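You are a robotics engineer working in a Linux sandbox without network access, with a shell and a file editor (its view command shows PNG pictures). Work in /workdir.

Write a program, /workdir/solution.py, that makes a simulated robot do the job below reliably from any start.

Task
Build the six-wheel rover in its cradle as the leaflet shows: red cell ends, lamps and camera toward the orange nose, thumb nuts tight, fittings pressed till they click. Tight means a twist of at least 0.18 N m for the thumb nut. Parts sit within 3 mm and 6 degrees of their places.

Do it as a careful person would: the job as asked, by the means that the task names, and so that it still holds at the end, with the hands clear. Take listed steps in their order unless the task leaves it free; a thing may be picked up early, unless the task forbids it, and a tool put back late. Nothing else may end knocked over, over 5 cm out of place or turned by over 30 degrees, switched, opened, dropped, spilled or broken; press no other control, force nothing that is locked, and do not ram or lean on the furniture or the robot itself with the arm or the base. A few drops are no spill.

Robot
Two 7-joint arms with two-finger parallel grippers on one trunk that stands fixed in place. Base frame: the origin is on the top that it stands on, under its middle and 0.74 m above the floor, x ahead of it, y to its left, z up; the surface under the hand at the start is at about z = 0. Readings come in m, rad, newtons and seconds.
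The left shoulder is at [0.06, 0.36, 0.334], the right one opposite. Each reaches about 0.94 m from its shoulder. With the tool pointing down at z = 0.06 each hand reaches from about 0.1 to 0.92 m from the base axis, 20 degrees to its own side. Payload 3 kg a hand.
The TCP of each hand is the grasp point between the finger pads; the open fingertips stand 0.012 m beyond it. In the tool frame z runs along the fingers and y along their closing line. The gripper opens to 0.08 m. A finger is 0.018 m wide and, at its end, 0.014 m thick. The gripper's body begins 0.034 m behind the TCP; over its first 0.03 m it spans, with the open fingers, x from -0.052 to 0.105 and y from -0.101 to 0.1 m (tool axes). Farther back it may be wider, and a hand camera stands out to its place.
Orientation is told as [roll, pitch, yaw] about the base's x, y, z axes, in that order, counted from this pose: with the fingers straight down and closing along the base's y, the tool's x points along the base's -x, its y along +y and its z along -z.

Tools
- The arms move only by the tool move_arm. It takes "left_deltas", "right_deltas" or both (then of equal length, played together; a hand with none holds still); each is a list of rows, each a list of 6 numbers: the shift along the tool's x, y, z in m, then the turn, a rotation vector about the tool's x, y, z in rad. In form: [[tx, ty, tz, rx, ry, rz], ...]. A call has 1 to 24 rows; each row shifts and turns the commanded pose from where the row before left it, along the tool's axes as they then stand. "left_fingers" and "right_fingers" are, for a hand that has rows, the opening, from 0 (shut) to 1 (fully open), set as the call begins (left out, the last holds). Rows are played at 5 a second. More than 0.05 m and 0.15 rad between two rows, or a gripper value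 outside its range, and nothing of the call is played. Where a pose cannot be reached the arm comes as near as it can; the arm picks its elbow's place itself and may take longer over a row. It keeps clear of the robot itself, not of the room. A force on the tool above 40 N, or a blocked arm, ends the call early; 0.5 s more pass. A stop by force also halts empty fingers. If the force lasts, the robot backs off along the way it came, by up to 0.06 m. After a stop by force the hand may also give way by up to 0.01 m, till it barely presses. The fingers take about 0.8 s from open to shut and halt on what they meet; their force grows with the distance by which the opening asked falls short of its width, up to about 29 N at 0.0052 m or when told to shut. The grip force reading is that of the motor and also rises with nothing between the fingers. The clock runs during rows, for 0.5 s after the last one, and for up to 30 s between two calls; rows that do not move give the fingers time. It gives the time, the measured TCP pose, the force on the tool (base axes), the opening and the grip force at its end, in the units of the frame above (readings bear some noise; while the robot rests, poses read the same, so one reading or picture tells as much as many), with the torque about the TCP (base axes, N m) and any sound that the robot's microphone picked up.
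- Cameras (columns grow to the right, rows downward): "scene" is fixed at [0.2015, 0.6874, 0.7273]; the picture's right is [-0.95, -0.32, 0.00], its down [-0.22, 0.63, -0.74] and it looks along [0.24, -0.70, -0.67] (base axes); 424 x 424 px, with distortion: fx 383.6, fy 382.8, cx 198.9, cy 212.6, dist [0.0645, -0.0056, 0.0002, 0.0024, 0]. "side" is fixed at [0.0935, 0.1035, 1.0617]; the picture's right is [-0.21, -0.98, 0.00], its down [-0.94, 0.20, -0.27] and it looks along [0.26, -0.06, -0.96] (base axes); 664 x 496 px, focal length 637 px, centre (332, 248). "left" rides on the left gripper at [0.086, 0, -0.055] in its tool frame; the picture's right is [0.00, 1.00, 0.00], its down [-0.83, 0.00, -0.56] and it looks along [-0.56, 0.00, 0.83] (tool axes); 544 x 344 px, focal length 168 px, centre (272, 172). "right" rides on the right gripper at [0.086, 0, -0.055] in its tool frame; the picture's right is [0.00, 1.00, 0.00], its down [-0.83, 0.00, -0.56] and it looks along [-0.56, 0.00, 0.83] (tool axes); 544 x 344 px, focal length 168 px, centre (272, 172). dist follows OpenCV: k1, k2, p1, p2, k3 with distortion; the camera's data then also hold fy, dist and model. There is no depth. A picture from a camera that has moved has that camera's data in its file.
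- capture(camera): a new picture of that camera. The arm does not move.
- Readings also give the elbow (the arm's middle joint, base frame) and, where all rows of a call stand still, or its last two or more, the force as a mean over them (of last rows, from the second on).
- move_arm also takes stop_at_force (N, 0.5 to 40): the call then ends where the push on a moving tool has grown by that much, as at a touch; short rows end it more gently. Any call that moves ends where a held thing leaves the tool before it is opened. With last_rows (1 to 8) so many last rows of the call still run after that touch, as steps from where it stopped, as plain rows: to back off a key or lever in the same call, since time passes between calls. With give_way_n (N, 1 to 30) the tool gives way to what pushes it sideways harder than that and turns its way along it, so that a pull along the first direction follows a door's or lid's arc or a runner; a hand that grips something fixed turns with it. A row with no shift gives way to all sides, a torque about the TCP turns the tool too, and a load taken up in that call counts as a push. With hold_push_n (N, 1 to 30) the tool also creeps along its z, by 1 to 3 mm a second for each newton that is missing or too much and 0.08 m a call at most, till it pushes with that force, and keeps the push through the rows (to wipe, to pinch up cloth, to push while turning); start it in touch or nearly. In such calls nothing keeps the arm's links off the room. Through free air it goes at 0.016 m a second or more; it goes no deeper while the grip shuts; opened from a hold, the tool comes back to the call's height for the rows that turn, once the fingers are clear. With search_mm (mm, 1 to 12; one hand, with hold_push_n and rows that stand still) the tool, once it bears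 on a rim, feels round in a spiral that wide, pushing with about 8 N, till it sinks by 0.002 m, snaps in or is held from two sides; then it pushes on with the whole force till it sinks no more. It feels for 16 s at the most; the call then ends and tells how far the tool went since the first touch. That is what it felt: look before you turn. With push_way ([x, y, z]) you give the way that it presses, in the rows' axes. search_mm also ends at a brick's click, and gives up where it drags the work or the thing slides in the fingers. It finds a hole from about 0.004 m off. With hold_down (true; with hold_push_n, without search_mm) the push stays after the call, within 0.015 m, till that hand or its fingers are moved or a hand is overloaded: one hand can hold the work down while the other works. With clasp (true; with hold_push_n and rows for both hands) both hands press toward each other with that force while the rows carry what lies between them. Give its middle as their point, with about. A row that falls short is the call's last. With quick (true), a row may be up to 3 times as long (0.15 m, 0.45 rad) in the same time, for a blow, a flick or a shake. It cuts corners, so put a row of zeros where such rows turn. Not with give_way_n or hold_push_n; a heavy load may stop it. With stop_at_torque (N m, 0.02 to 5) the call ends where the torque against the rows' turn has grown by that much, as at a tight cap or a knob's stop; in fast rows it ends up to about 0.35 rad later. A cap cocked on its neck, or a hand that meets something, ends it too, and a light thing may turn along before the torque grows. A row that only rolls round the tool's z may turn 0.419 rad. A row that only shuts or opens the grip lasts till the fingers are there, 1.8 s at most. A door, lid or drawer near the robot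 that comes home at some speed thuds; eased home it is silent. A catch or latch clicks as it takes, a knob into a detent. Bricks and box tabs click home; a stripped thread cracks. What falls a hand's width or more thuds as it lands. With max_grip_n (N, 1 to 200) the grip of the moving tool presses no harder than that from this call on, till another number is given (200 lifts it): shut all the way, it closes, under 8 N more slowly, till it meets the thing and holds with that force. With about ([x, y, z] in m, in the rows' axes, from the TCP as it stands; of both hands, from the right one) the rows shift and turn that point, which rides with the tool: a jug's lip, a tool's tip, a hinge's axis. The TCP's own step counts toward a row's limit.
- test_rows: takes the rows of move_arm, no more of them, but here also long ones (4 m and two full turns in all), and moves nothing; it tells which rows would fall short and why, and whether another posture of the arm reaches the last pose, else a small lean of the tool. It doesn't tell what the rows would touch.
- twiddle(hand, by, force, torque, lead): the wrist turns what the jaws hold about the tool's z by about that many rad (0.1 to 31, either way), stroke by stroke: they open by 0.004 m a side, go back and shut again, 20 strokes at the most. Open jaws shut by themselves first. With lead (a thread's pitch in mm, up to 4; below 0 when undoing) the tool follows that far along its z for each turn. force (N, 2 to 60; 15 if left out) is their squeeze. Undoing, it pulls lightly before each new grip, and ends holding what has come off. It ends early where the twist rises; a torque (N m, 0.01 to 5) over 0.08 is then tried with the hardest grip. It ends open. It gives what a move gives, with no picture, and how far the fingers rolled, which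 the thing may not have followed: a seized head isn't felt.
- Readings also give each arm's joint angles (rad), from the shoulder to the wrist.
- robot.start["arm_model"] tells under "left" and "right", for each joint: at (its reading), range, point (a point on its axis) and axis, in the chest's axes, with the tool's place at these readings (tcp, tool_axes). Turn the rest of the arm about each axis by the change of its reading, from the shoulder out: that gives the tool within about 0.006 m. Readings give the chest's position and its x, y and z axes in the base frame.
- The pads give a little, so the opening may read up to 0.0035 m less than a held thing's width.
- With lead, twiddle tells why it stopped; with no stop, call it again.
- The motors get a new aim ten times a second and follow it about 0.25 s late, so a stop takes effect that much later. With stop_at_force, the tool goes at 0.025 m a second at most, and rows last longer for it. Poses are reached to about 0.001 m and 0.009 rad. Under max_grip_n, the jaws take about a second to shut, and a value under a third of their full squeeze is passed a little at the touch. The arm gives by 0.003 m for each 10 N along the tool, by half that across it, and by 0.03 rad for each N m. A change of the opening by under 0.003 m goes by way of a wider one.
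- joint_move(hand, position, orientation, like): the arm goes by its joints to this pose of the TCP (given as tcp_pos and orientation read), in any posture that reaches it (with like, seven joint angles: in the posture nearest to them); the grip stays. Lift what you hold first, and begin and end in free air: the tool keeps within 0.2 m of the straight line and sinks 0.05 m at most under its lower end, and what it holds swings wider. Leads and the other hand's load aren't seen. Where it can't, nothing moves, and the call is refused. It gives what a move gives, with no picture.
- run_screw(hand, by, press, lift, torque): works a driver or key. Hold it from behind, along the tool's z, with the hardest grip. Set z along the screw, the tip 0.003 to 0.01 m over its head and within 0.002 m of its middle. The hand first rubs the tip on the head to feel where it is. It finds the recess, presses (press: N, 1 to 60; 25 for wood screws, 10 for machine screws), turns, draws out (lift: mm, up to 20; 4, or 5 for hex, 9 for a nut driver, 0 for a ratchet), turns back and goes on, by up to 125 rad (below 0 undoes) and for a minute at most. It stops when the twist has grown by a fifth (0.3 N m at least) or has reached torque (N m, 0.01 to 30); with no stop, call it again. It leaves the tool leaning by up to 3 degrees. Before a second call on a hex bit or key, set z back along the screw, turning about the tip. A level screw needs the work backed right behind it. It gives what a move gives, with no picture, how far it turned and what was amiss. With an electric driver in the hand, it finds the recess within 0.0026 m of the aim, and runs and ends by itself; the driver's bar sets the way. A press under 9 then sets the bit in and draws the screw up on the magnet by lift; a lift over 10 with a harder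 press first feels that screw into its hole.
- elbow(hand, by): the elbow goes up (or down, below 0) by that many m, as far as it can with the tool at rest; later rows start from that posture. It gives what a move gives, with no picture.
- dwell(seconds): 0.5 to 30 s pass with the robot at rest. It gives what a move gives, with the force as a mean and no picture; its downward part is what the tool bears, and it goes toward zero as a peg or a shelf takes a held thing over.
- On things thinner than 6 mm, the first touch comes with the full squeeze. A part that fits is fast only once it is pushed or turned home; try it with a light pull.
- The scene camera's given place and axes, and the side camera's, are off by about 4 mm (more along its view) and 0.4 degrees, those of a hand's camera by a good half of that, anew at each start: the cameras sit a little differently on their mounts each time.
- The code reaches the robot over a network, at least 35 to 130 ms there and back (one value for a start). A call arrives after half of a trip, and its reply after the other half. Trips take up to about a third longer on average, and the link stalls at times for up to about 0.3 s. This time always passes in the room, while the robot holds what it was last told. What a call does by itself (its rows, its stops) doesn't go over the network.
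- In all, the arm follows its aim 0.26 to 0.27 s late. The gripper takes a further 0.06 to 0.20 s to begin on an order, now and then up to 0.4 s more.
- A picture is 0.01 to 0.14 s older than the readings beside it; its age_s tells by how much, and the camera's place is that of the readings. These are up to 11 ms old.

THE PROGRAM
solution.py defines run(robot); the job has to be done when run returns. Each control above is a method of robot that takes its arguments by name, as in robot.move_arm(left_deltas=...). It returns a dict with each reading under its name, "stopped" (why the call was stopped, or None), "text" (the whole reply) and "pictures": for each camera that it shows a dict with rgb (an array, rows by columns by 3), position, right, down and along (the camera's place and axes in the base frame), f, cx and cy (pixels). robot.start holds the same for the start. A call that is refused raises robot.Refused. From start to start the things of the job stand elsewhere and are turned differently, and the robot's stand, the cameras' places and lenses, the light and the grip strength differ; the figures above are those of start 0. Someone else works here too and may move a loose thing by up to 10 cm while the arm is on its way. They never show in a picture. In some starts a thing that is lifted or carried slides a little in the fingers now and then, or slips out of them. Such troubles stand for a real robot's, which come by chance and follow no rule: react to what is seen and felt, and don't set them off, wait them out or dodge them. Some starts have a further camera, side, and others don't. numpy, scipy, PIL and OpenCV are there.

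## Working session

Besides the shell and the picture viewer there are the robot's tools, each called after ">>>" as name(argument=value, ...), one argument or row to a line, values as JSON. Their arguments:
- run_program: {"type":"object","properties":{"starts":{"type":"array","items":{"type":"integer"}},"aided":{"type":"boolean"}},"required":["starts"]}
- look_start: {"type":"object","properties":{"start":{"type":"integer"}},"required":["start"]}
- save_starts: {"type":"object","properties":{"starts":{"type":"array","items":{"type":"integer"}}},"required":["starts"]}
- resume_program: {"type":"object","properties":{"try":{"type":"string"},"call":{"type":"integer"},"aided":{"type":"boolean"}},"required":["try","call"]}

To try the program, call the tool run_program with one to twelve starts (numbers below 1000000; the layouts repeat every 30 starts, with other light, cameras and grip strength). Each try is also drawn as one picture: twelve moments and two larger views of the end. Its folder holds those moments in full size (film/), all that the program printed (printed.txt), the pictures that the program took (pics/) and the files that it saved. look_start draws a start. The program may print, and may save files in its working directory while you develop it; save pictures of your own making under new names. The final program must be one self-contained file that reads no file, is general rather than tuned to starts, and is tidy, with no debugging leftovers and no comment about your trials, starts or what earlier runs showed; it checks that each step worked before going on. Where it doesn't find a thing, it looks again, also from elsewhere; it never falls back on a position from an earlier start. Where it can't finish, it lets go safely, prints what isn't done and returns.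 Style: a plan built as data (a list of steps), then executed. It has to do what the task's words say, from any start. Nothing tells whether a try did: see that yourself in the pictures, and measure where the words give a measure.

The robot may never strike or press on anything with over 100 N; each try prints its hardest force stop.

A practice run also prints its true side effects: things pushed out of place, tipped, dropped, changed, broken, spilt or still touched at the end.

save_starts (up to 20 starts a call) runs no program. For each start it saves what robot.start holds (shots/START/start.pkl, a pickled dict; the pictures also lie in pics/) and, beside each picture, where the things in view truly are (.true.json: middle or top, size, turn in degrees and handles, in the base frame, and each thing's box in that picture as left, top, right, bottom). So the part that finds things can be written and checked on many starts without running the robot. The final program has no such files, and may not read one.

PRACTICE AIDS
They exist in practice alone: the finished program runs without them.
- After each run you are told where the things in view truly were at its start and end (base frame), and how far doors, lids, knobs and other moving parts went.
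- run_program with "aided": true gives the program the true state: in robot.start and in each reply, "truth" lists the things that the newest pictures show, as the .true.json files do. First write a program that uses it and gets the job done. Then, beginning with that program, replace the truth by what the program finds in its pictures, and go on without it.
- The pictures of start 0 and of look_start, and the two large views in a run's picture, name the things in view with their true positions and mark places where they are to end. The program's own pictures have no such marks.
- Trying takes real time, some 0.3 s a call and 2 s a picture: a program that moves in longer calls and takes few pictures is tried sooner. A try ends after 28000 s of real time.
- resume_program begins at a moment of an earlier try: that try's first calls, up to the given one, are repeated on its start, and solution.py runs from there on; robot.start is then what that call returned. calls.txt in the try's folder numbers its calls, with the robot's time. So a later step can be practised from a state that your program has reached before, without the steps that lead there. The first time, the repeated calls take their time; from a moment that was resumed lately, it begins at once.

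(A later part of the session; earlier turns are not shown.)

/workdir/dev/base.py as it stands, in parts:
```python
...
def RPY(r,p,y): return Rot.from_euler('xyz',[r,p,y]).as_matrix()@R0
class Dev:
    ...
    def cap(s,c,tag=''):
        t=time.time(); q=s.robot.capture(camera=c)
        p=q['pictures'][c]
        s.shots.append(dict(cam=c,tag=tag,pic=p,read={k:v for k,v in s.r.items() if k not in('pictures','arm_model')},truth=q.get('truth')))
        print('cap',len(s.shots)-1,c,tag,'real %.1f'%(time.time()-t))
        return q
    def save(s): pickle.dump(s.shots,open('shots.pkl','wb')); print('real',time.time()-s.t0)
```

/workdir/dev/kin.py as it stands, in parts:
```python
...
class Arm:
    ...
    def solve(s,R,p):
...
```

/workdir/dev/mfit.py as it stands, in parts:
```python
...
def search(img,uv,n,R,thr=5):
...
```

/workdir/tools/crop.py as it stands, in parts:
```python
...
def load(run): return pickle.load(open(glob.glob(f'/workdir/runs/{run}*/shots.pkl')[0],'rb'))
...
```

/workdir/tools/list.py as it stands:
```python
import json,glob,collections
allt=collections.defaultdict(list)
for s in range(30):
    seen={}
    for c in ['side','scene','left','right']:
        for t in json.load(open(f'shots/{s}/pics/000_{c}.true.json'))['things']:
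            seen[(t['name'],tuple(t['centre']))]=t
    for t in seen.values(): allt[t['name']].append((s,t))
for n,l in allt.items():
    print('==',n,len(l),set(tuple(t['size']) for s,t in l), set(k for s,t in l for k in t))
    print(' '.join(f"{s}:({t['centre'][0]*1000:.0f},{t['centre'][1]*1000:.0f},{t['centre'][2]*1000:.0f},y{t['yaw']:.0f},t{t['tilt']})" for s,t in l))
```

View /workdir/v/leaf_s.png

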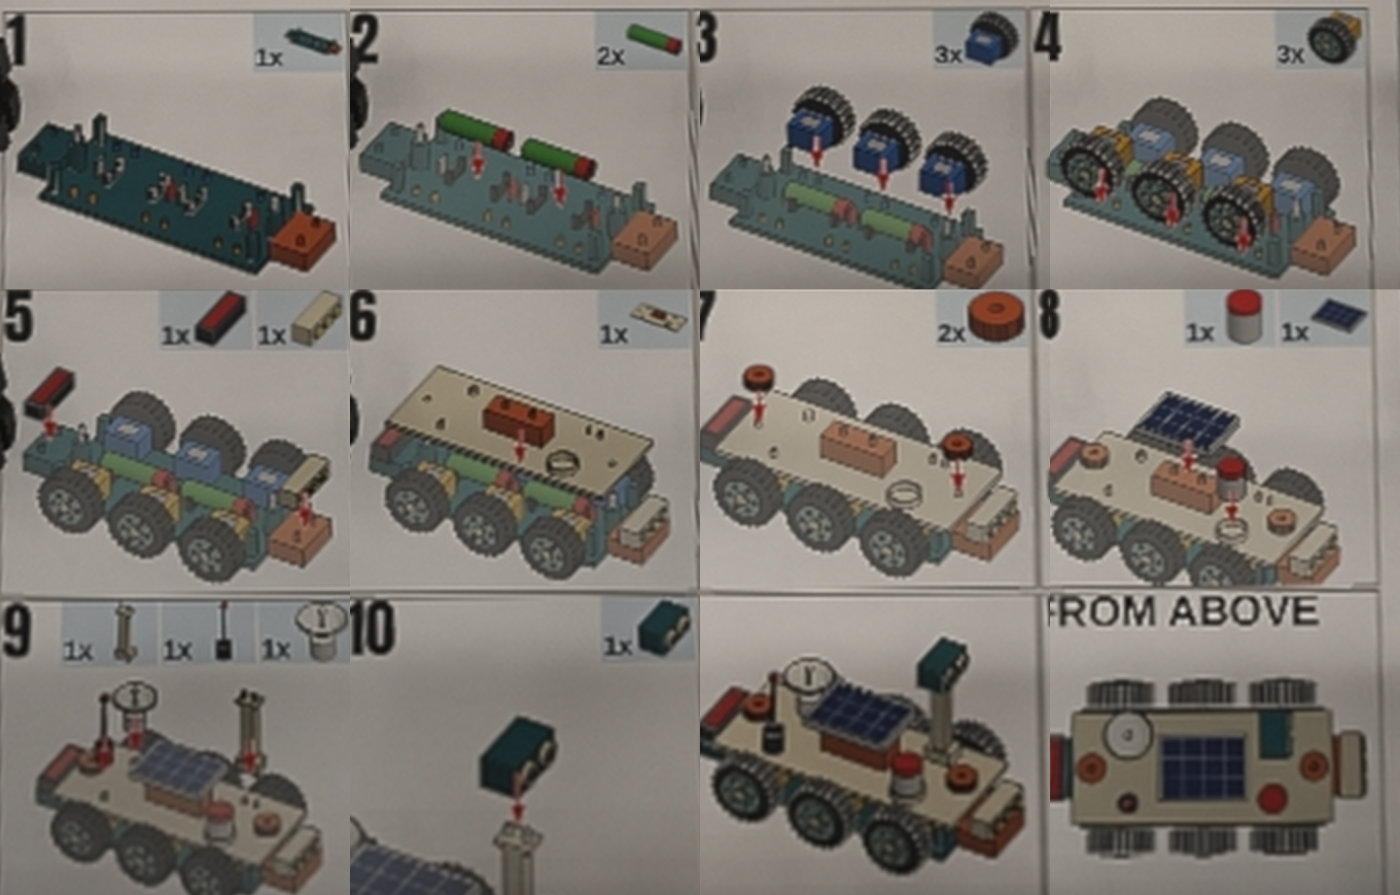

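```bash
cd /workdir; python3 -c "
import cv2
im=cv2.imread('v/lay0.png')
cv2.imwrite('v/a.png',cv2.resize(im,None,fx=0.8,fy=0.8,interpolation=cv2.INTER_AREA))
"; python3 tools/list.py | cut -c1-2600
```

```text
== rover deck 30 {(0.224, 0.094, 0.035)} {'foot_top_z', 'name', 'tilt', 'size', 'yaw', 'box', 'centre'}
0:(487,9,36,y-90,t0) 1:(495,50,36,y-90,t0) 2:(495,50,36,y-90,t0) 3:(495,-50,36,y-90,t0) 4:(495,50,36,y-90,t0) 5:(495,-50,36,y-90,t0) 6:(495,-50,36,y-90,t0) 7:(495,-50,36,y-90,t0) 8:(495,50,36,y-90,t0) 9:(495,50,36,y-90,t0) 10:(495,0,36,y-90,t0) 11:(482,14,36,y-85,t0) 12:(495,-50,36,y-90,t0) 13:(495,-50,36,y-90,t0) 14:(495,100,36,y-90,t0) 15:(495,50,36,y-90,t0) 16:(495,-50,36,y-90,t0) 17:(495,100,36,y-90,t0) 18:(495,50,36,y-90,t0) 19:(495,0,36,y-90,t0) 20:(445,100,36,y-90,t0) 21:(495,50,36,y-90,t0) 22:(495,-50,36,y-90,t0) 23:(495,0,36,y-90,t0) 24:(495,50,36,y-90,t0) 25:(495,-50,36,y-90,t0) 26:(495,50,36,y-90,t0) 27:(432,-110,36,y82,t0) 28:(479,28,36,y92,t0) 29:(445,-100,36,y-90,t0)
== sample canister 30 {(0.025, 0.025, 0.033)} {'foot_top_z', 'name', 'tilt', 'size', 'yaw', 'box', 'centre'}
0:(509,-293,27,y164,t0) 1:(536,-186,27,y-176,t0) 2:(451,-136,27,y-37,t0) 3:(259,-139,27,y-148,t0) 4:(267,-42,27,y157,t0) 5:(230,-89,27,y-48,t0) 6:(442,-263,27,y11,t0) 7:(397,-226,27,y-169,t0) 8:(380,-227,27,y97,t0) 9:(561,-259,17,y176,t0) 10:(399,-396,17,y-99,t0) 11:(364,-159,27,y-131,t0) 12:(375,-328,27,y84,t0) 13:(544,-289,27,y99,t0) 14:(427,-318,17,y102,t0) 15:(574,-229,17,y-39,t0) 16:(462,-315,27,y-146,t0) 17:(358,-87,27,y-33,t0) 18:(576,-239,17,y67,t0) 19:(386,-200,27,y-87,t0) 20:(136,37,12,y101,t89) 21:(296,-360,17,y-26,t0) 22:(198,-190,12,y89,t89) 23:(568,-241,17,y23,t0) 24:(263,-246,27,y38,t0) 25:(537,-456,17,y177,t0) 26:(584,-319,17,y117,t0) 27:(411,-355,27,y73,t0) 28:(387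,-368,17,y-147,t0) 29:(210,-230,27,y6,t0)
== green cell 60 {(0.065, 0.018, 0.018)} {'foot_top_z', 'name', 'tilt', 'size', 'yaw', 'box', 'centre'}
0:(388,318,19,y149,t9) 0:(170,270,9,y127,t9) 1:(270,219,19,y-23,t9) 1:(357,234,19,y-121,t9) 2:(364,378,19,y-90,t9) 2:(231,414,19,y-7,t9) 3:(216,52,17,y13,t15) 3:(468,108,19,y48,t0) 4:(235,391,19,y-125,t9) 4:(451,394,19,y-50,t9) 5:(376,270,19,y-10,t9) 5:(205,216,9,y-77,t63) 6:(372,139,19,y-82,t9) 6:(459,227,19,y-72,t9) 7:(487,268,19,y-127,t9) 7:(583,290,9,y-81,t0) 8:(456,210,19,y-107,t9) 8:(556,317,16,y15,t24) 9:(269,154,19,y34,t9) 9:(198,394,14,y22,t60) 10:(463,359,19,y26,t0) 10:(468,279,19,y55,t0) 11:(509,178,19,y23,t0) 11:(588,371,9,y144,t0) 12:(535,311,19,y172,t9) 12:(337,108,19,y7,t43) 13:(369,149,19,y74,t9) 13:(508,111,19,y-45,t9) 14:(365,419,19,y-52,t143) 14:(380,312,19,y-63,t133) 15:(571,376,14,y22,t91) 15:(447,364,19,y97,t9) 16:(484,281,19,y-163,t0) 16:(577,247,9,y-131,t0) 17:(236,268,19,y-61,t9) 17:(482,275,19,y-161,t9) 18:(595,312,9,y-156,t0) 18:(415,270,19,y-90,t1) 19:(443,329,19,y-122,t0) 19:(518,338,19,y80,t0) 20:(539,338,9,y-8,t0) 20:(121,229,9,y-90,t59) 21:(612,288,9,y46,t92) 21:(458,423,19,y9,t9) 22:(229,98,19,y-76,t9) 22:(404,111,19,y113,t9) 23:(449,326,19,y-117,t0) 23:(415,59,19,y101,t0) 24:(207,257,15,y166,t32) 24:(599,452,9,y-29,t13) 25:(229,318,19,y16,t9) 25:(246,126,19,y-130,t9) 26:(415,291,19,y-90,t9) 26:(256,327,19,y66,t9) 27:(424,275,19,y-9,t9) 27:(413,141,19,y120,t153) 28:(296,253,19,y-101,t0) 28:(407,197,19,y129,t0) 29:(416,198,19,y2,t9) 29:(206,-77,19,y-17,t9)
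== yellow wheel unit 90 {(0.058, 0.049, 0.058)} {'foot_top_z', 'name', 'tilt', 'size', 'yaw', 'box', 'centre'}
0:(566,287,26,y148,t33) 0:(313,275,39,y-90,t0) 0:(226,115,29,y-84,t9) 1:(247,123,39,y-177,t9) 1:(516,212,39,y-98,t9) 1:(244,377,39,y-101,t9) 2:(214,297,29,y-114,t9) 2:(234,149,39,y161,t9) 2:(655,371,23,y-150,t150) 3:(377,158,39,y13,t0) 3:(518,305,39,y17,t0) 3:(604,227,23,y-90,t30) 4:(358,326,39,y64,t0) 4:(250,32,39,y85,t9) 4:(241,310,39,y94,t9) 5:(204,39,30,y-115,t45) 5:(239,299,39,y-10,t9) 5:(488,301,39,y-106,t9) 6:(313,153,39,y-90,t0) 6:(569,281,26,y57,t33) 6:(232,254,39,y52,t9) 7:(236,266,39,y45,t9) 7:(396,267,39,y90,t9) 7:(238,121,39,y-39,t9) 8:(187,301,25,y76,t90) 8:(370,323,39,y79,t9) 8:(230,394,39,y61,t9) 9:(314,253,39,y-90,t0) 9:(222,271,39,y80,t9) 9:(314,397,39,y-90,t0) 10:(229,260,27,y-89,t13) 10:(173,181,25,y-141,t90) 10:(570,353,23,y74,t30) 11:(313,253,39,y-90,t0) 11:(258,376,39,y-103,t0) 11:(233,276,39,y49,t0) 12:(173,226,23,y34,t30) 12:(231,14,39,y95,t9) 12:(351,265,39,y127,t0) 13:(270,130,39,y93,t9) 13:(365,287,39,y139,t9) 13:(177,259,23,y45,t30) 14:(273,318,39,y-121,t9) 14:(243,191,39,y47,t9) 14:(282,423,36,y-55,t33) 15:(230,294,39,y176,t9) 15:(222,401,27,y-99,t13) 15:(499,218,39,y78,t9) 16:(261,163,39,y46,t0) 16:(187,23,23,y153,t30) 16:(389,249,39,y-79,t0) 17:(313,303,39,y-90,t0) 17:(168,443,23,y56,t30) 17:(497,376,39,y178,t9) 18:(220,177,29,y-115,t9) 18:(501,206,39,y173,t0) 18:(363,329,39,y80,t0) 19:(191,129,23,y29,t30) 19:(313,275,39,y-90,t0) 19:(111,143,29,y-133,t45) 20:(263,303,39,y-90,t0) 20:(188,313,39,y150,t0) 20:(170,424,39,y64,t0) 21:(313,253,39,y-90,t0) 21:(444,297,39,y82,t9) 21:(245,176,39,y8,t9) 22:(254,-59,39,y-11,t9) 22:(544,290,29,y83,t9) 22:(240,264,39,y93,t9) 23:(237,135,39,y-82,t0) 23:(292,220,39,y-63,t0) 23:(268,325,39,y148,t0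) 24:(579,299,23,y-103,t31) 24:(272,386,39,y161,t9) 24:(419,393,39,y137,t9) 25:(609,210,25,y-92,t90) 25:(233,25,39,y20,t9) 25:(376,218,33,y145,t30) 26:(123,65,25,y-26,t90) 26:(578,359,26,y-130,t64) 26:(259,212,39,y2,t9) 27:(208,-92,33,y-90,t30) 27:(467,197,39,y-85,t9) 27:(321,241,39,y41,t9) 28:(197,230,23,y162,t30) 28:(251,85,39,y-62,t0) 28:(313,397,39,y-90,t0) 29:(189,226,39,y-110,t9) 29:(318,112,33,y56,t29) 29:(90,65,29,y-172,t117)
== blue wheel unit 90 {(0.058, 0.049, 0.058)} {'foot_top_z', 'name', 'tilt', 'size', 'yaw', 'box', 'centre'}
0:(192,-62,26,y-9,t82) 0:(399,-195,39,y-178,t9) 0:(218,-118,29,y89,t9) 1:(264,-260,39,y114,t9) 1:(420,-271,39,y84,t9) 1:(337,-297,39,y-90,t0) 2:(265,-198,39,y-101,t9) 2:(337,-225,39,y-90,t0) 2:(272,-294,39,y90,t9) 3:(402,-340,39,y-176,t0) 3:(229,-72,39,y-23,t0) 3:(362,-451,27,y-178,t13) 4:(407,-206,39,y179,t9) 4:(251,-233,39,y88,t9) 4:(566,-310,26,y-93,t20) 5:(255,-421,39,y-84,t9) 5:(226,-253,29,y94,t9) 5:(392,-305,39,y171,t9) 6:(243,-313,39,y-110,t9) 6:(590,-356,23,y-167,t30) 6:(351,-474,23,y-22,t30) 7:(407,-289,39,y114,t9) 7:(337,-325,39,y-90,t0) 7:(142,-235,23,y-138,t150) 8:(235,-177,39,y106,t9) 8:(176,-71,23,y-105,t150) 8:(238,-354,23,y-84,t29) 9:(461,-250,39,y86,t9) 9:(382,-165,39,y152,t9) 9:(231,-171,39,y-122,t9) 10:(149,-38,23,y-40,t150) 10:(598,-254,23,y123,t30) 10:(486,-327,39,y-152,t0) 11:(259,-296,39,y148,t0) 11:(259,-142,39,y-150,t0) 11:(425,-300,39,y107,t0) 12:(383,-394,39,y154,t9) 12:(178,-111,23,y-107,t30) 12:(258,-273,39,y37,t9) 13:(337,-253,39,y-90,t0) 13:(184,-168,23,y-59,t30) 13:(405,-347,39,y99,t9) 14:(258,-102,39,y2,t9) 14:(179,26,26,y-155,t47) 14:(233,-182,39,y-36,t9) 15:(492,-190,39,y77,t9) 15:(249,-66,39,y-34,t9) 15:(417,-230,39,y-171,t9) 16:(249,-202,39,y-89,t0) 16:(252,-87,39,y13,t0) 16:(430,-461,23,y-53,t30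) 17:(572,-280,24,y-56,t28) 17:(179,-101,23,y-114,t150) 17:(267,-199,39,y77,t9) 18:(223,-58,27,y64,t13) 18:(260,-204,39,y164,t0) 18:(432,-265,39,y2,t0) 19:(262,-179,39,y-1,t0) 19:(224,0,39,y-50,t0) 19:(245,-379,39,y-34,t0) 20:(231,-90,39,y-99,t0) 20:(443,-290,27,y-136,t13) 20:(317,-266,39,y-2,t0) 21:(250,28,39,y47,t9) 21:(243,-142,39,y-166,t9) 21:(414,-234,39,y50,t9) 22:(236,-350,39,y-67,t9) 22:(567,-362,24,y-81,t28) 22:(320,-460,23,y71,t30) 23:(337,-203,39,y-90,t0) 23:(250,-87,39,y-170,t0) 23:(258,-337,39,y-122,t0) 24:(420,-214,39,y-95,t9) 24:(175,-42,23,y-149,t30) 24:(353,-393,23,y-50,t150) 25:(191,-205,23,y-105,t30) 25:(224,-291,39,y-42,t9) 25:(382,-275,39,y15,t9) 26:(161,-105,25,y-79,t90) 26:(419,-144,39,y108,t9) 26:(487,-264,39,y12,t9) 27:(519,-398,25,y-66,t30) 27:(299,-522,23,y-60,t30) 27:(218,-455,39,y-87,t9) 28:(189,28,25,y-119,t90) 28:(370,-170,39,y-88,t0) 28:(293,-332,39,y41,t0) 29:(210,-410,39,y-112,t9) 29:(298,-448,39,y-119,t0) 29:(199,-159,39,y-148,t9)
== headlamp bar 30 {(0.018, 0.056, 0.018)} {'foot_top_z', 'name', 'tilt', 'size', 'yaw', 'box', 'centre'}
0:(244,-345,19,y39,t0) 1:(248,-41,19,y0,t0) 2:(231,33,19,y-143,t0) 3:(491,-457,9,y-112,t0) 4:(563,-202,9,y174,t0) 5:(513,-326,19,y-71,t0) 6:(267,-106,19,y-6,t0) 7:(269,-348,19,y-85,t0) 8:(235,79,19,y-44,t0) 9:(269,48,19,y-122,t0) 10:(216,37,17,y-65,t16) 11:(252,-4,19,y-115,t0) 12:(425,20,19,y0,t0) 13:(213,-33,16,y65,t15) 14:(572,-270,14,y107,t11) 15:(230,-224,19,y-60,t0) 16:(227,-281,19,y25,t0) 17:(362,-262,19,y-24,t0) 18:(280,-369,9,y-81,t0) 19:(263,-278,19,y-153,t0) 20:(328,-187,19,y-177,t0) 21:(403,-159,19,y-86,t0) 22:(565,-447,9,y142,t0) 23:(258,-188,19,y13,t0) 24:(403,-107,19,y77,t0) 25:(294,-454,9,y83,t0) 26:(277,98,19,y-6,t0) 27:(211,-299,19,y158,t0) 28:(238,-219,19,y1,t0) 29:(161,-277,16,y-71,t14)
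== rear bumper 30 {(0.018, 0.056, 0.016)} {'foot_top_z', 'name', 'tilt', 'size', 'yaw', 'box', 'centre'}
0:(276,180,18,y-60,t0) 1:(454,278,18,y-41,t0) 2:(447,207,18,y-36,t0) 3:(247,185,18,y102,t0) 4:(562,326,14,y132,t14) 5:(544,204,18,y-21,t0) 6:(465,103,18,y85,t0) 7:(268,-38,18,y164,t0) 8:(413,143,18,y-5,t0) 9:(583,371,8,y-147,t0) 10:(469,154,18,y-145,t0) 11:(418,214,18,y-3,t0) 12:(455,150,18,y12,t0) 13:(506,262,18,y-87,t0) 14:(416,157,18,y-1,t0) 15:(244,181,18,y14,t0) 16:(536,118,18,y-3,t0) 17:(373,404,18,y-151,t0) 18:(299,242,18,y172,t0) 19:(261,361,18,y-90,t0) 20:(159,117,14,y-46,t14) 21:(281,-60,18,y179,t0) 22:(377,274,18,y0,t0) 23:(495,165,18,y-90,t0) 24:(211,38,14,y-26,t18) 25:(236,249,18,y-162,t0) 26:(416,154,18,y-20,t0) 27:(184,59,18,y35,t0) 28:(226,392,18,y47,t0) 29:(526,218,8,y142,t0)
== thumb nut 60 {(0.025, 0.025, 0.014)} {'foot_top_z', 'name', 'tilt', 'size', 'yaw', 'box', 'centre'}
0:(471,340,17,y-23,t0) 0:(375,229,17,y-10,t0) 1:(537,301,17,y114,t0) 1:(475,385,17,y-108,t0) 2:(477,355,17,y57,t0) 2:(426,361,17,y114,t0) 3:(248,272,17,y68,t0) 3:(362,313,17,y65,t0) 4:(453,275,17,y69,t0) 4:(553,398,12,y-29,t54) 5:(582,270,7,y-146,t0) 5:(580,324,7,y55,t0) 6:(564,190,7,y-167,t0) 6:(208,127,7,y-176,t0) 7:(401,132,17,y-3,t0) 7:(584,216,7,y-20,t0) 8:(394,406,17,y-87,t0) 8:(394,255,17,y-112,t0) 9:(474,391,17,y24,t0) 9:(428,318,17,y-69,t0) 10:(359,364,17,y70,t0) 10:(352,226,17,y-147,t0) 11:(464,372,17,y-13,t0) 11:(351,399,17,y-7,t0) 12:(272,219,17,y61,t0) 12:(262,94,17,y-23,t0) 13:(250,312,17,y-88,t0) 13:(448,250,17,y66,t0) 14:(461,424,17,y58,t0) 14:(424,315,17,y123,t0) 15:(495,385,17,y-90,t0) 15:(385,259,17,y-123,t0) 16:(487,237,17,y-173,t0) 16:(234,293,17,y-116,t0) 17:(269,193,17,y-171,t0) 17:(596,438,7,y150,t0) 18:(462,399,17,y56,t0) 18:(273,377,17,y7,t0) 19:(387,361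,17,y159,t0) 19:(578,307,7,y-107,t0) 20:(446,272,17,y1,t0) 20:(446,439,17,y32,t0) 21:(215,290,9,y-169,t30) 21:(491,215,17,y-66,t0) 22:(590,227,7,y176,t0) 22:(542,205,17,y139,t0) 23:(381,168,17,y-135,t0) 23:(575,278,7,y-10,t0) 24:(510,213,17,y-51,t0) 24:(247,113,17,y-124,t0) 25:(464,239,17,y139,t0) 25:(554,301,9,y148,t27) 26:(406,419,17,y-171,t0) 26:(255,396,17,y164,t0) 27:(201,240,17,y-82,t0) 27:(202,182,17,y110,t0) 28:(433,303,17,y18,t0) 28:(523,325,17,y-1,t0) 29:(434,56,17,y-176,t0) 29:(430,272,17,y19,t0)
== camera mast 30 {(0.024, 0.018, 0.09)} {'foot_top_z', 'name', 'tilt', 'size', 'yaw', 'box', 'centre'}
0:(500,-180,55,y-90,t0) 1:(500,-130,55,y-90,t0) 2:(500,-130,55,y-90,t0) 3:(500,-230,55,y-90,t0) 4:(500,-130,55,y-90,t0) 5:(500,-230,55,y-90,t0) 6:(500,-230,55,y-90,t0) 7:(500,-230,55,y-90,t0) 8:(500,-130,55,y-90,t0) 9:(500,-130,55,y-90,t0) 10:(500,-180,55,y-90,t0) 11:(500,-130,55,y-90,t0) 12:(500,-230,55,y-90,t0) 13:(500,-230,55,y-90,t0) 14:(500,-80,55,y-90,t0) 15:(500,-130,55,y-90,t0) 16:(500,-230,55,y-90,t0) 17:(500,-80,55,y-90,t0) 18:(500,-130,55,y-90,t0) 19:(500,-180,55,y-90,t0) 20:(450,-80,55,y-90,t0) 21:(500,-130,55,y-90,t0) 22:(500,-230,55,y-90,t0) 23:(500,-180,55,y-90,t0) 24:(500,-130,55,y-90,t0) 25:(500,-230,55,y-90,t0) 26:(500,-130,55,y-90,t0) 27:(450,-280,55,y-90,t0) 28:(500,-130,55,y-90,t0) 29:(450,-280,55,y-90,t0)
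== rover camera 30 {(0.024, 0.042, 0.022)} {'foot_top_z', 'name', 'tilt', 'size', 'yaw', 'box', 'centre'}
0:(378,-336,21,y92,t0) 1:(513,-363,11,y156,t0) 2:(226,-59,21,y-97,t0) 3:(233,-291,21,y45,t0) 4:(267,-337,19,y120,t26) 5:(582,-348,11,y98,t0) 6:(435,-450,15,y-74,t25) 7:(552,-332,19,y87,t25) 8:(361,-297,21,y-20,t0) 9:(201,-99,12,y180,t90) 10:(567,-388,11,y53,t0) 11:(445,-204,21,y-157,t0) 12:(447,-333,21,y-173,t0) 13:(245,-244,21,y-154,t0) 14:(566,-182,11,y21,t0) 15:(279,-296,21,y-3,t0) 16:(294,-469,11,y-163,t0) 17:(432,-303,11,y61,t0) 18:(424,-351,11,y-72,t0) 19:(370,-352,21,y5,t0) 20:(213,-262,21,y30,t0) 21:(275,-243,21,y-119,t0) 22:(364,-442,18,y32,t18) 23:(417,-248,21,y-24,t0) 24:(408,-349,16,y-17,t14) 25:(419,-409,21,y142,t0) 26:(508,-358,11,y-167,t0) 27:(211,-198,21,y-86,t0) 28:(485,-362,11,y-176,t0) 29:(399,-281,21,y-91,t0)
```

View /workdir/v/a.png

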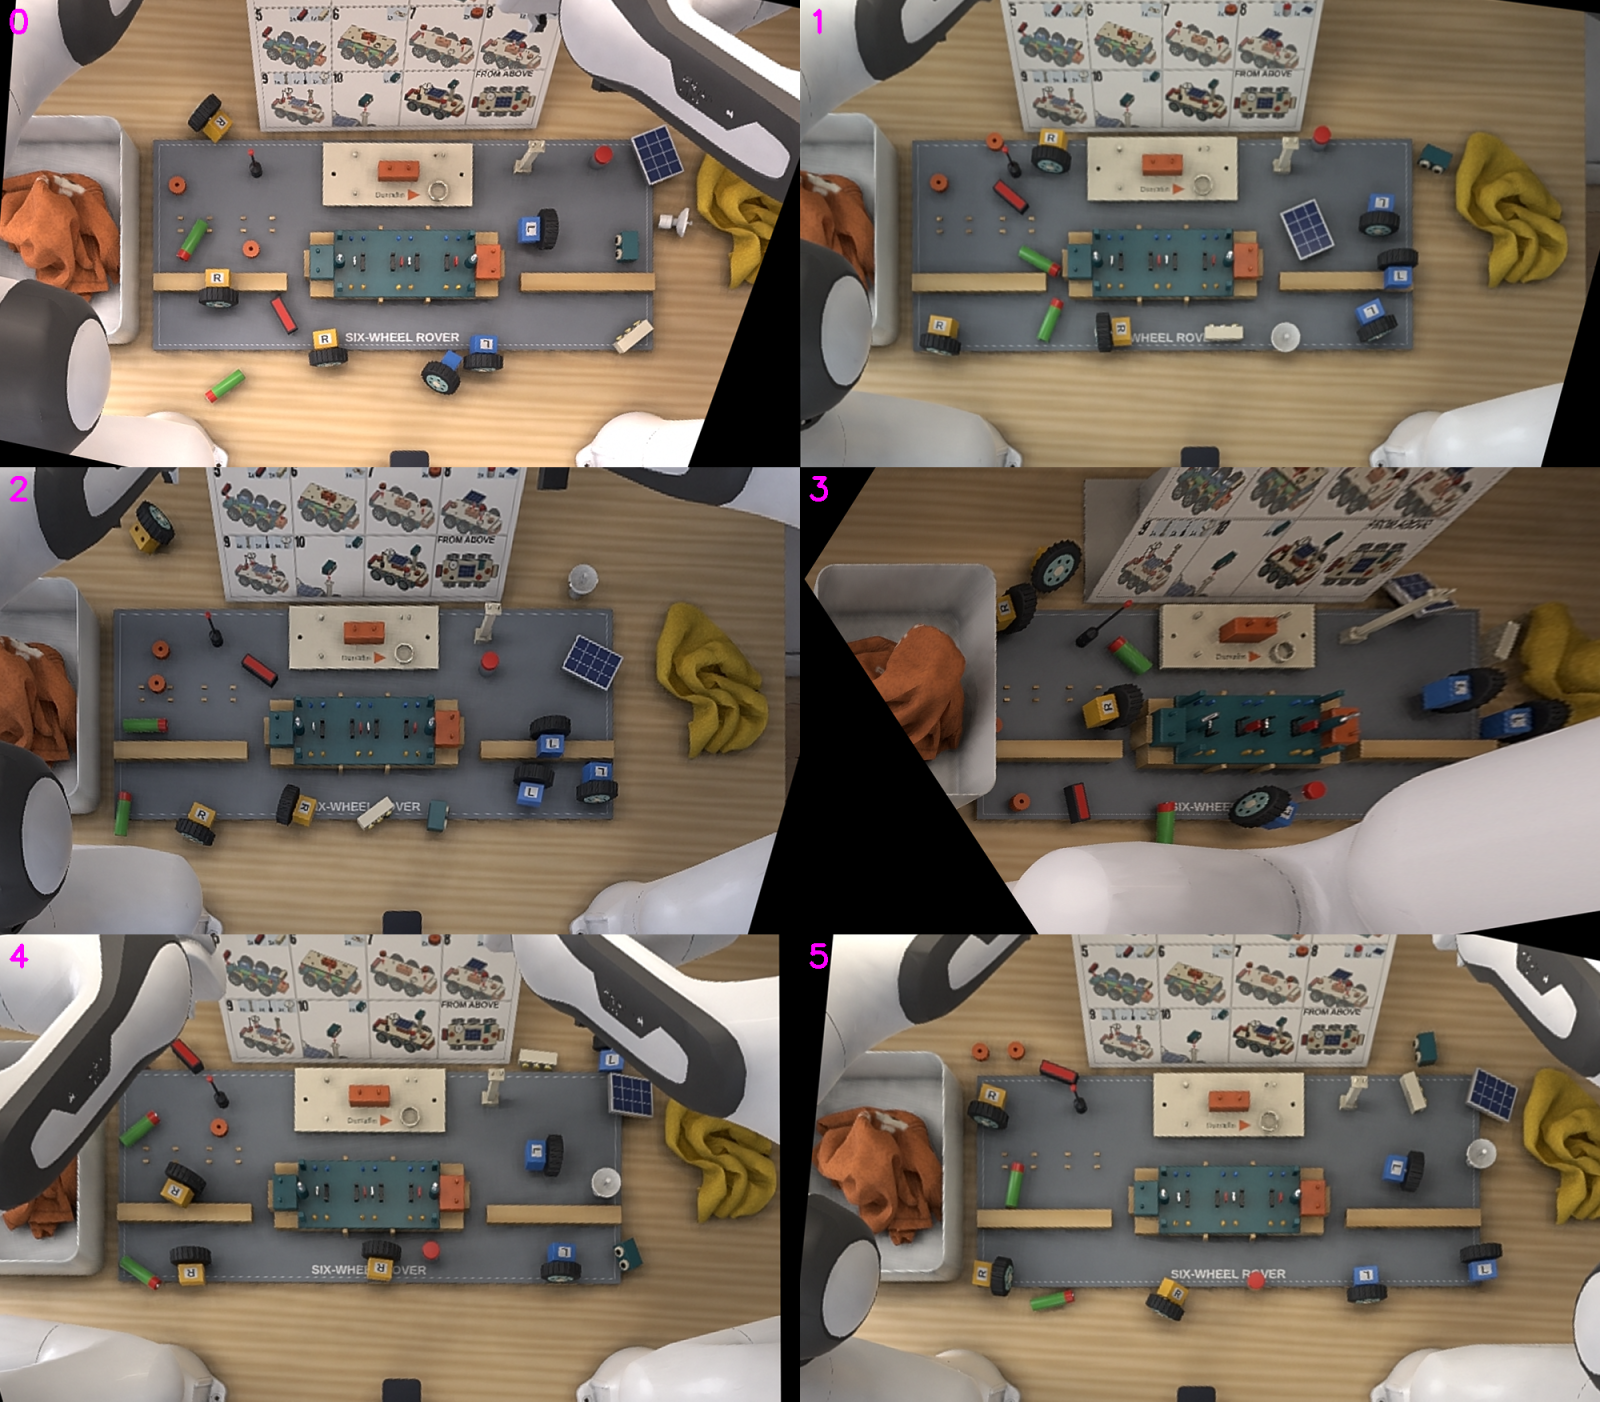

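```bash
cd /workdir; df -h . | tail -1; ls runs/007_start0 runs/007_start0/pics | head -20; cat runs/007_start0/pics/$(ls runs/007_start0/pics | grep json | sed -n 6p); head -5 runs/007_start0/calls.txt; python3 - <<'E'
import pickle,numpy as np
d=pickle.load(open('shots/0/start.pkl','rb'))
np.set_printoptions(suppress=True,precision=4,linewidth=150)
for h in('left','right'):
    for k,v in d['arm_model'][h].items(): print(h,k,np.array(v).tolist())
print(d['text'][:1500])
L=[];R=[]
for s in range(30):
    d=pickle.load(open(f'shots/{s}/start.pkl','rb')); L.append(d['left_tcp_pos']+d['left_orientation']); R.append(d['right_tcp_pos']+d['right_orientation'])
print(np.min(L,0),np.max(L,0),np.min(R,0),np.max(R,0))
E
cat > solution.py <<'E'
import sys; sys.path.insert(0,'/workdir/dev')
from base import *
from kin import *
import json,re
def run(robot):
    d=Dev(robot)
    try: main(d)
    finally: d.save()
def main(d):
    rb=d.robot
    n=int(re.search(r'start(\d+)',os.getcwd()).group(1))%30
    T=[t for c in('side','scene','left','right') for t in json.load(open(f'/workdir/shots/{n}/pics/000_{c}.true.json'))['things'] if t['name']=='camera mast'][0]['centre']
    x0,y0=T[0]-0.15,T[1]+0.18
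    log=open('log.txt','w'); print('began',time.strftime('%X'))
    arms={h:Arm(rb.start['arm_model'][h],np.array([0,0,0.334])) for h in('left','right')}
    def jm(h,p,rpy,tag=None):
        q,ok=arms[h].solve(RPY(*rpy)[None],np.array([p],float))
        if not ok[0]: print('no ik',h,p,rpy); return
        t=time.time()
        try: d.r=rb.joint_move(hand=h,position=list(map(float,p)),orientation=list(map(float,rpy)),like=q[0].tolist())
        except rb.Refused as e: print('refused',p,e); return
        print(h,np.round(p,3),np.round((np.array(d.r[h+'_tcp_pos'])-p)*1000,1),np.round(np.array(d.r[h+'_joint angles'])-q[0],2),d.r['time_s'],'%.1f'%(time.time()-t),d.r['stopped'] or '',file=log)
        if tag:
            d.r=rb.dwell(seconds=0.5)
            o=sys.stdout; sys.stdout=log; d.cap(h,tag); sys.stdout=o
    jm('left',[0.28,0.58,0.40],[0,0,0.7])
    for h,s in (('right',-1),('left',1)):
        jm(h,[0.40,s*0.05,0.30],[0,0.5,0],'high')
        jm(h,[x0+0.03,y0+0.03*s,0.135],[0,0.75,0],'cal')
        jm(h,[x0,y0-0.02,0.135],[0,0.1,-1.45],'cal')
        jm(h,[x0+0.02,y0-0.04*s,0.135],[0,-0.1,0],'cal')
        jm(h,[x0,y0+0.02,0.135],[0,0.1,1.45],'cal')
        jm(h,[0.29,s*0.11,0.18],[0,0.85,0],'survey')
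        jm(h,[0.33,s*0.36,0.19],[0,0.75,0],'survey')
        jm(h,[x0+0.17,y0+s*0.40,0.19],[0,0.5,0],'survey')
        jm(h,[x0+0.17,y0+s*0.20,0.18],[0,0.5,0],'survey')
        jm(h,[0.40,s*0.3,0.30],[0,0.3,0])
        jm(h,[0.28,s*0.58,0.40],[0,0,s*0.7],'park')
    print('ended',time.strftime('%X'),d.r['time_s'])
E
```

```text
/dev/vda        252G  1.6G   80G   2% /
runs/007_start0:
calls.txt
film
film.png
pics
printed.txt
shots.pkl
solution.py

runs/007_start0/pics:
000_left.json
000_left.png
000_right.json
000_right.png
000_scene.json
000_scene.png
000_side.json
000_side.png
003_right.json
003_right.png
{"position": [0.5297, -0.4817, 0.2112], "right": [-0.0043, 1.0, 0.0016], "down": [0.9954, 0.0042, 0.0963], "along": [0.0963, 0.0019, -0.9954], "f": 167.6, "cx": 272.0, "cy": 172.0, "age_s": 0.055}1 1.9 s joint_move
2 3.5 s joint_move
3 3.5 s capture
4 5.2 s joint_move
5 5.3 s capture
left at [0.03508, -0.01222, 0.06562, 1.96873, 0.00087, 1.18508, 0.10053]
left range [[-2.86234, 2.86234], [-1.72788, 1.72788], [-2.86234, 2.86234], [0.10472, 3.03687], [-2.86234, 2.86234], [-0.57596, 3.12414], [-3.64774, 2.07694]]
left point [[0.06, 0.36, 0.0], [0.06, 0.36, 0.0], [0.0561, 0.3601, 0.316], [0.1382, 0.3518, 0.317], [0.5231, 0.3129, 0.249], [0.5231, 0.3129, 0.249], [0.6106, 0.3041, 0.142]]
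left axis [[0.0, 0.0, -1.0], [0.0351, 0.9994, 0.0], [0.0122, -0.0004, -0.9999], [0.1007, 0.9949, 0.0008], [-0.9218, 0.093, 0.3762], [0.1004, 0.995, 0.0001], [0.0, -0.0001, 1.0]]
left slides [False, False, False, False, False, False, False]
left tcp [0.6106, 0.3041, 0.042]
left tool_axes [[-1.0, 0.0001, 0.0], [0.0001, 1.0, 0.0001], [0.0, 0.0001, -1.0]]
right at [0.33947, -0.15481, 0.08831, 2.17381, 0.01518, 1.1219, 0.4201]
right range [[-2.86234, 2.86234], [-1.72788, 1.72788], [-2.86234, 2.86234], [0.10472, 3.03687], [-2.86234, 2.86234], [-0.57596, 3.12414], [-3.64774, 2.07694]]
right point [[0.06, -0.36, 0.0], [0.06, -0.36, 0.0], [0.0141, -0.3762, 0.3123], [0.0882, -0.3423, 0.3249], [0.4363, -0.1855, 0.2326], [0.4363, -0.1855, 0.2326], [0.5166, -0.1496, 0.1256]]
right axis [[0.0, 0.0, 1.0], [-0.3329, 0.943, 0.0], [-0.1453, -0.0513, 0.9881], [-0.4138, 0.9103, -0.0136], [0.8226, 0.3675, -0.4339], [-0.4078, 0.9131, 0.0001], [0.0, 0.0001, -1.0]]
right slides [False, False, False, False, False, False, False]
right tcp [0.5166, -0.1496, 0.0256]
right tool_axes [[-1.0, 0.0, 0.0], [0.0, 1.0, 0.0001], [0.0, 0.0001, -1.0]]
time_s: 0.0
left_tcp_pos: [0.6106, 0.3042, 0.376]
left_orientation: [0.0, 0.0, 0.0]
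left_ft_force: [-0.3, 0.4, -0.2]
left_wrist_torque: [-0.01, -0.04, 0.01]
left_opening: 0.0799
left_gripper_force: 0.0
left_joint angles: [0.035, -0.012, 0.066, 1.969, 0.0, 1.185, 0.101]
left_elbow: [0.1376, 0.3504, 0.6502]
right_tcp_pos: [0.5166, -0.1495, 0.3595]
right_orientation: [0.0, 0.0, 0.0]
right_ft_force: [-0.1, 0.8, 0.4]
right_wrist_torque: [-0.05, 0.03, 0.0]
right_opening: 0.0798
right_gripper_force: 0.1
right_joint angles: [0.339, -0.155, 0.089, 2.173, 0.016, 1.122, 0.421]
right_elbow: [0.0879, -0.3401, 0.6586]
chest position: [0.0, -0.0, 0.334]
chest axes: [[1.0, 0.0, 0.0], [0.0, 1.0, 0.0], [0.0, 0.0, 1.0]]
[ 0.4375 -0.0715  0.2695  0.      0.     -0.001 ] [0.6468 0.428  0.376  0.     0.     0.    ] [ 0.3965 -0.4391  0.2765  0.      0.      0.    ] [ 0.6436 -0.056   0.3771  0.      0.      0.    ]
```

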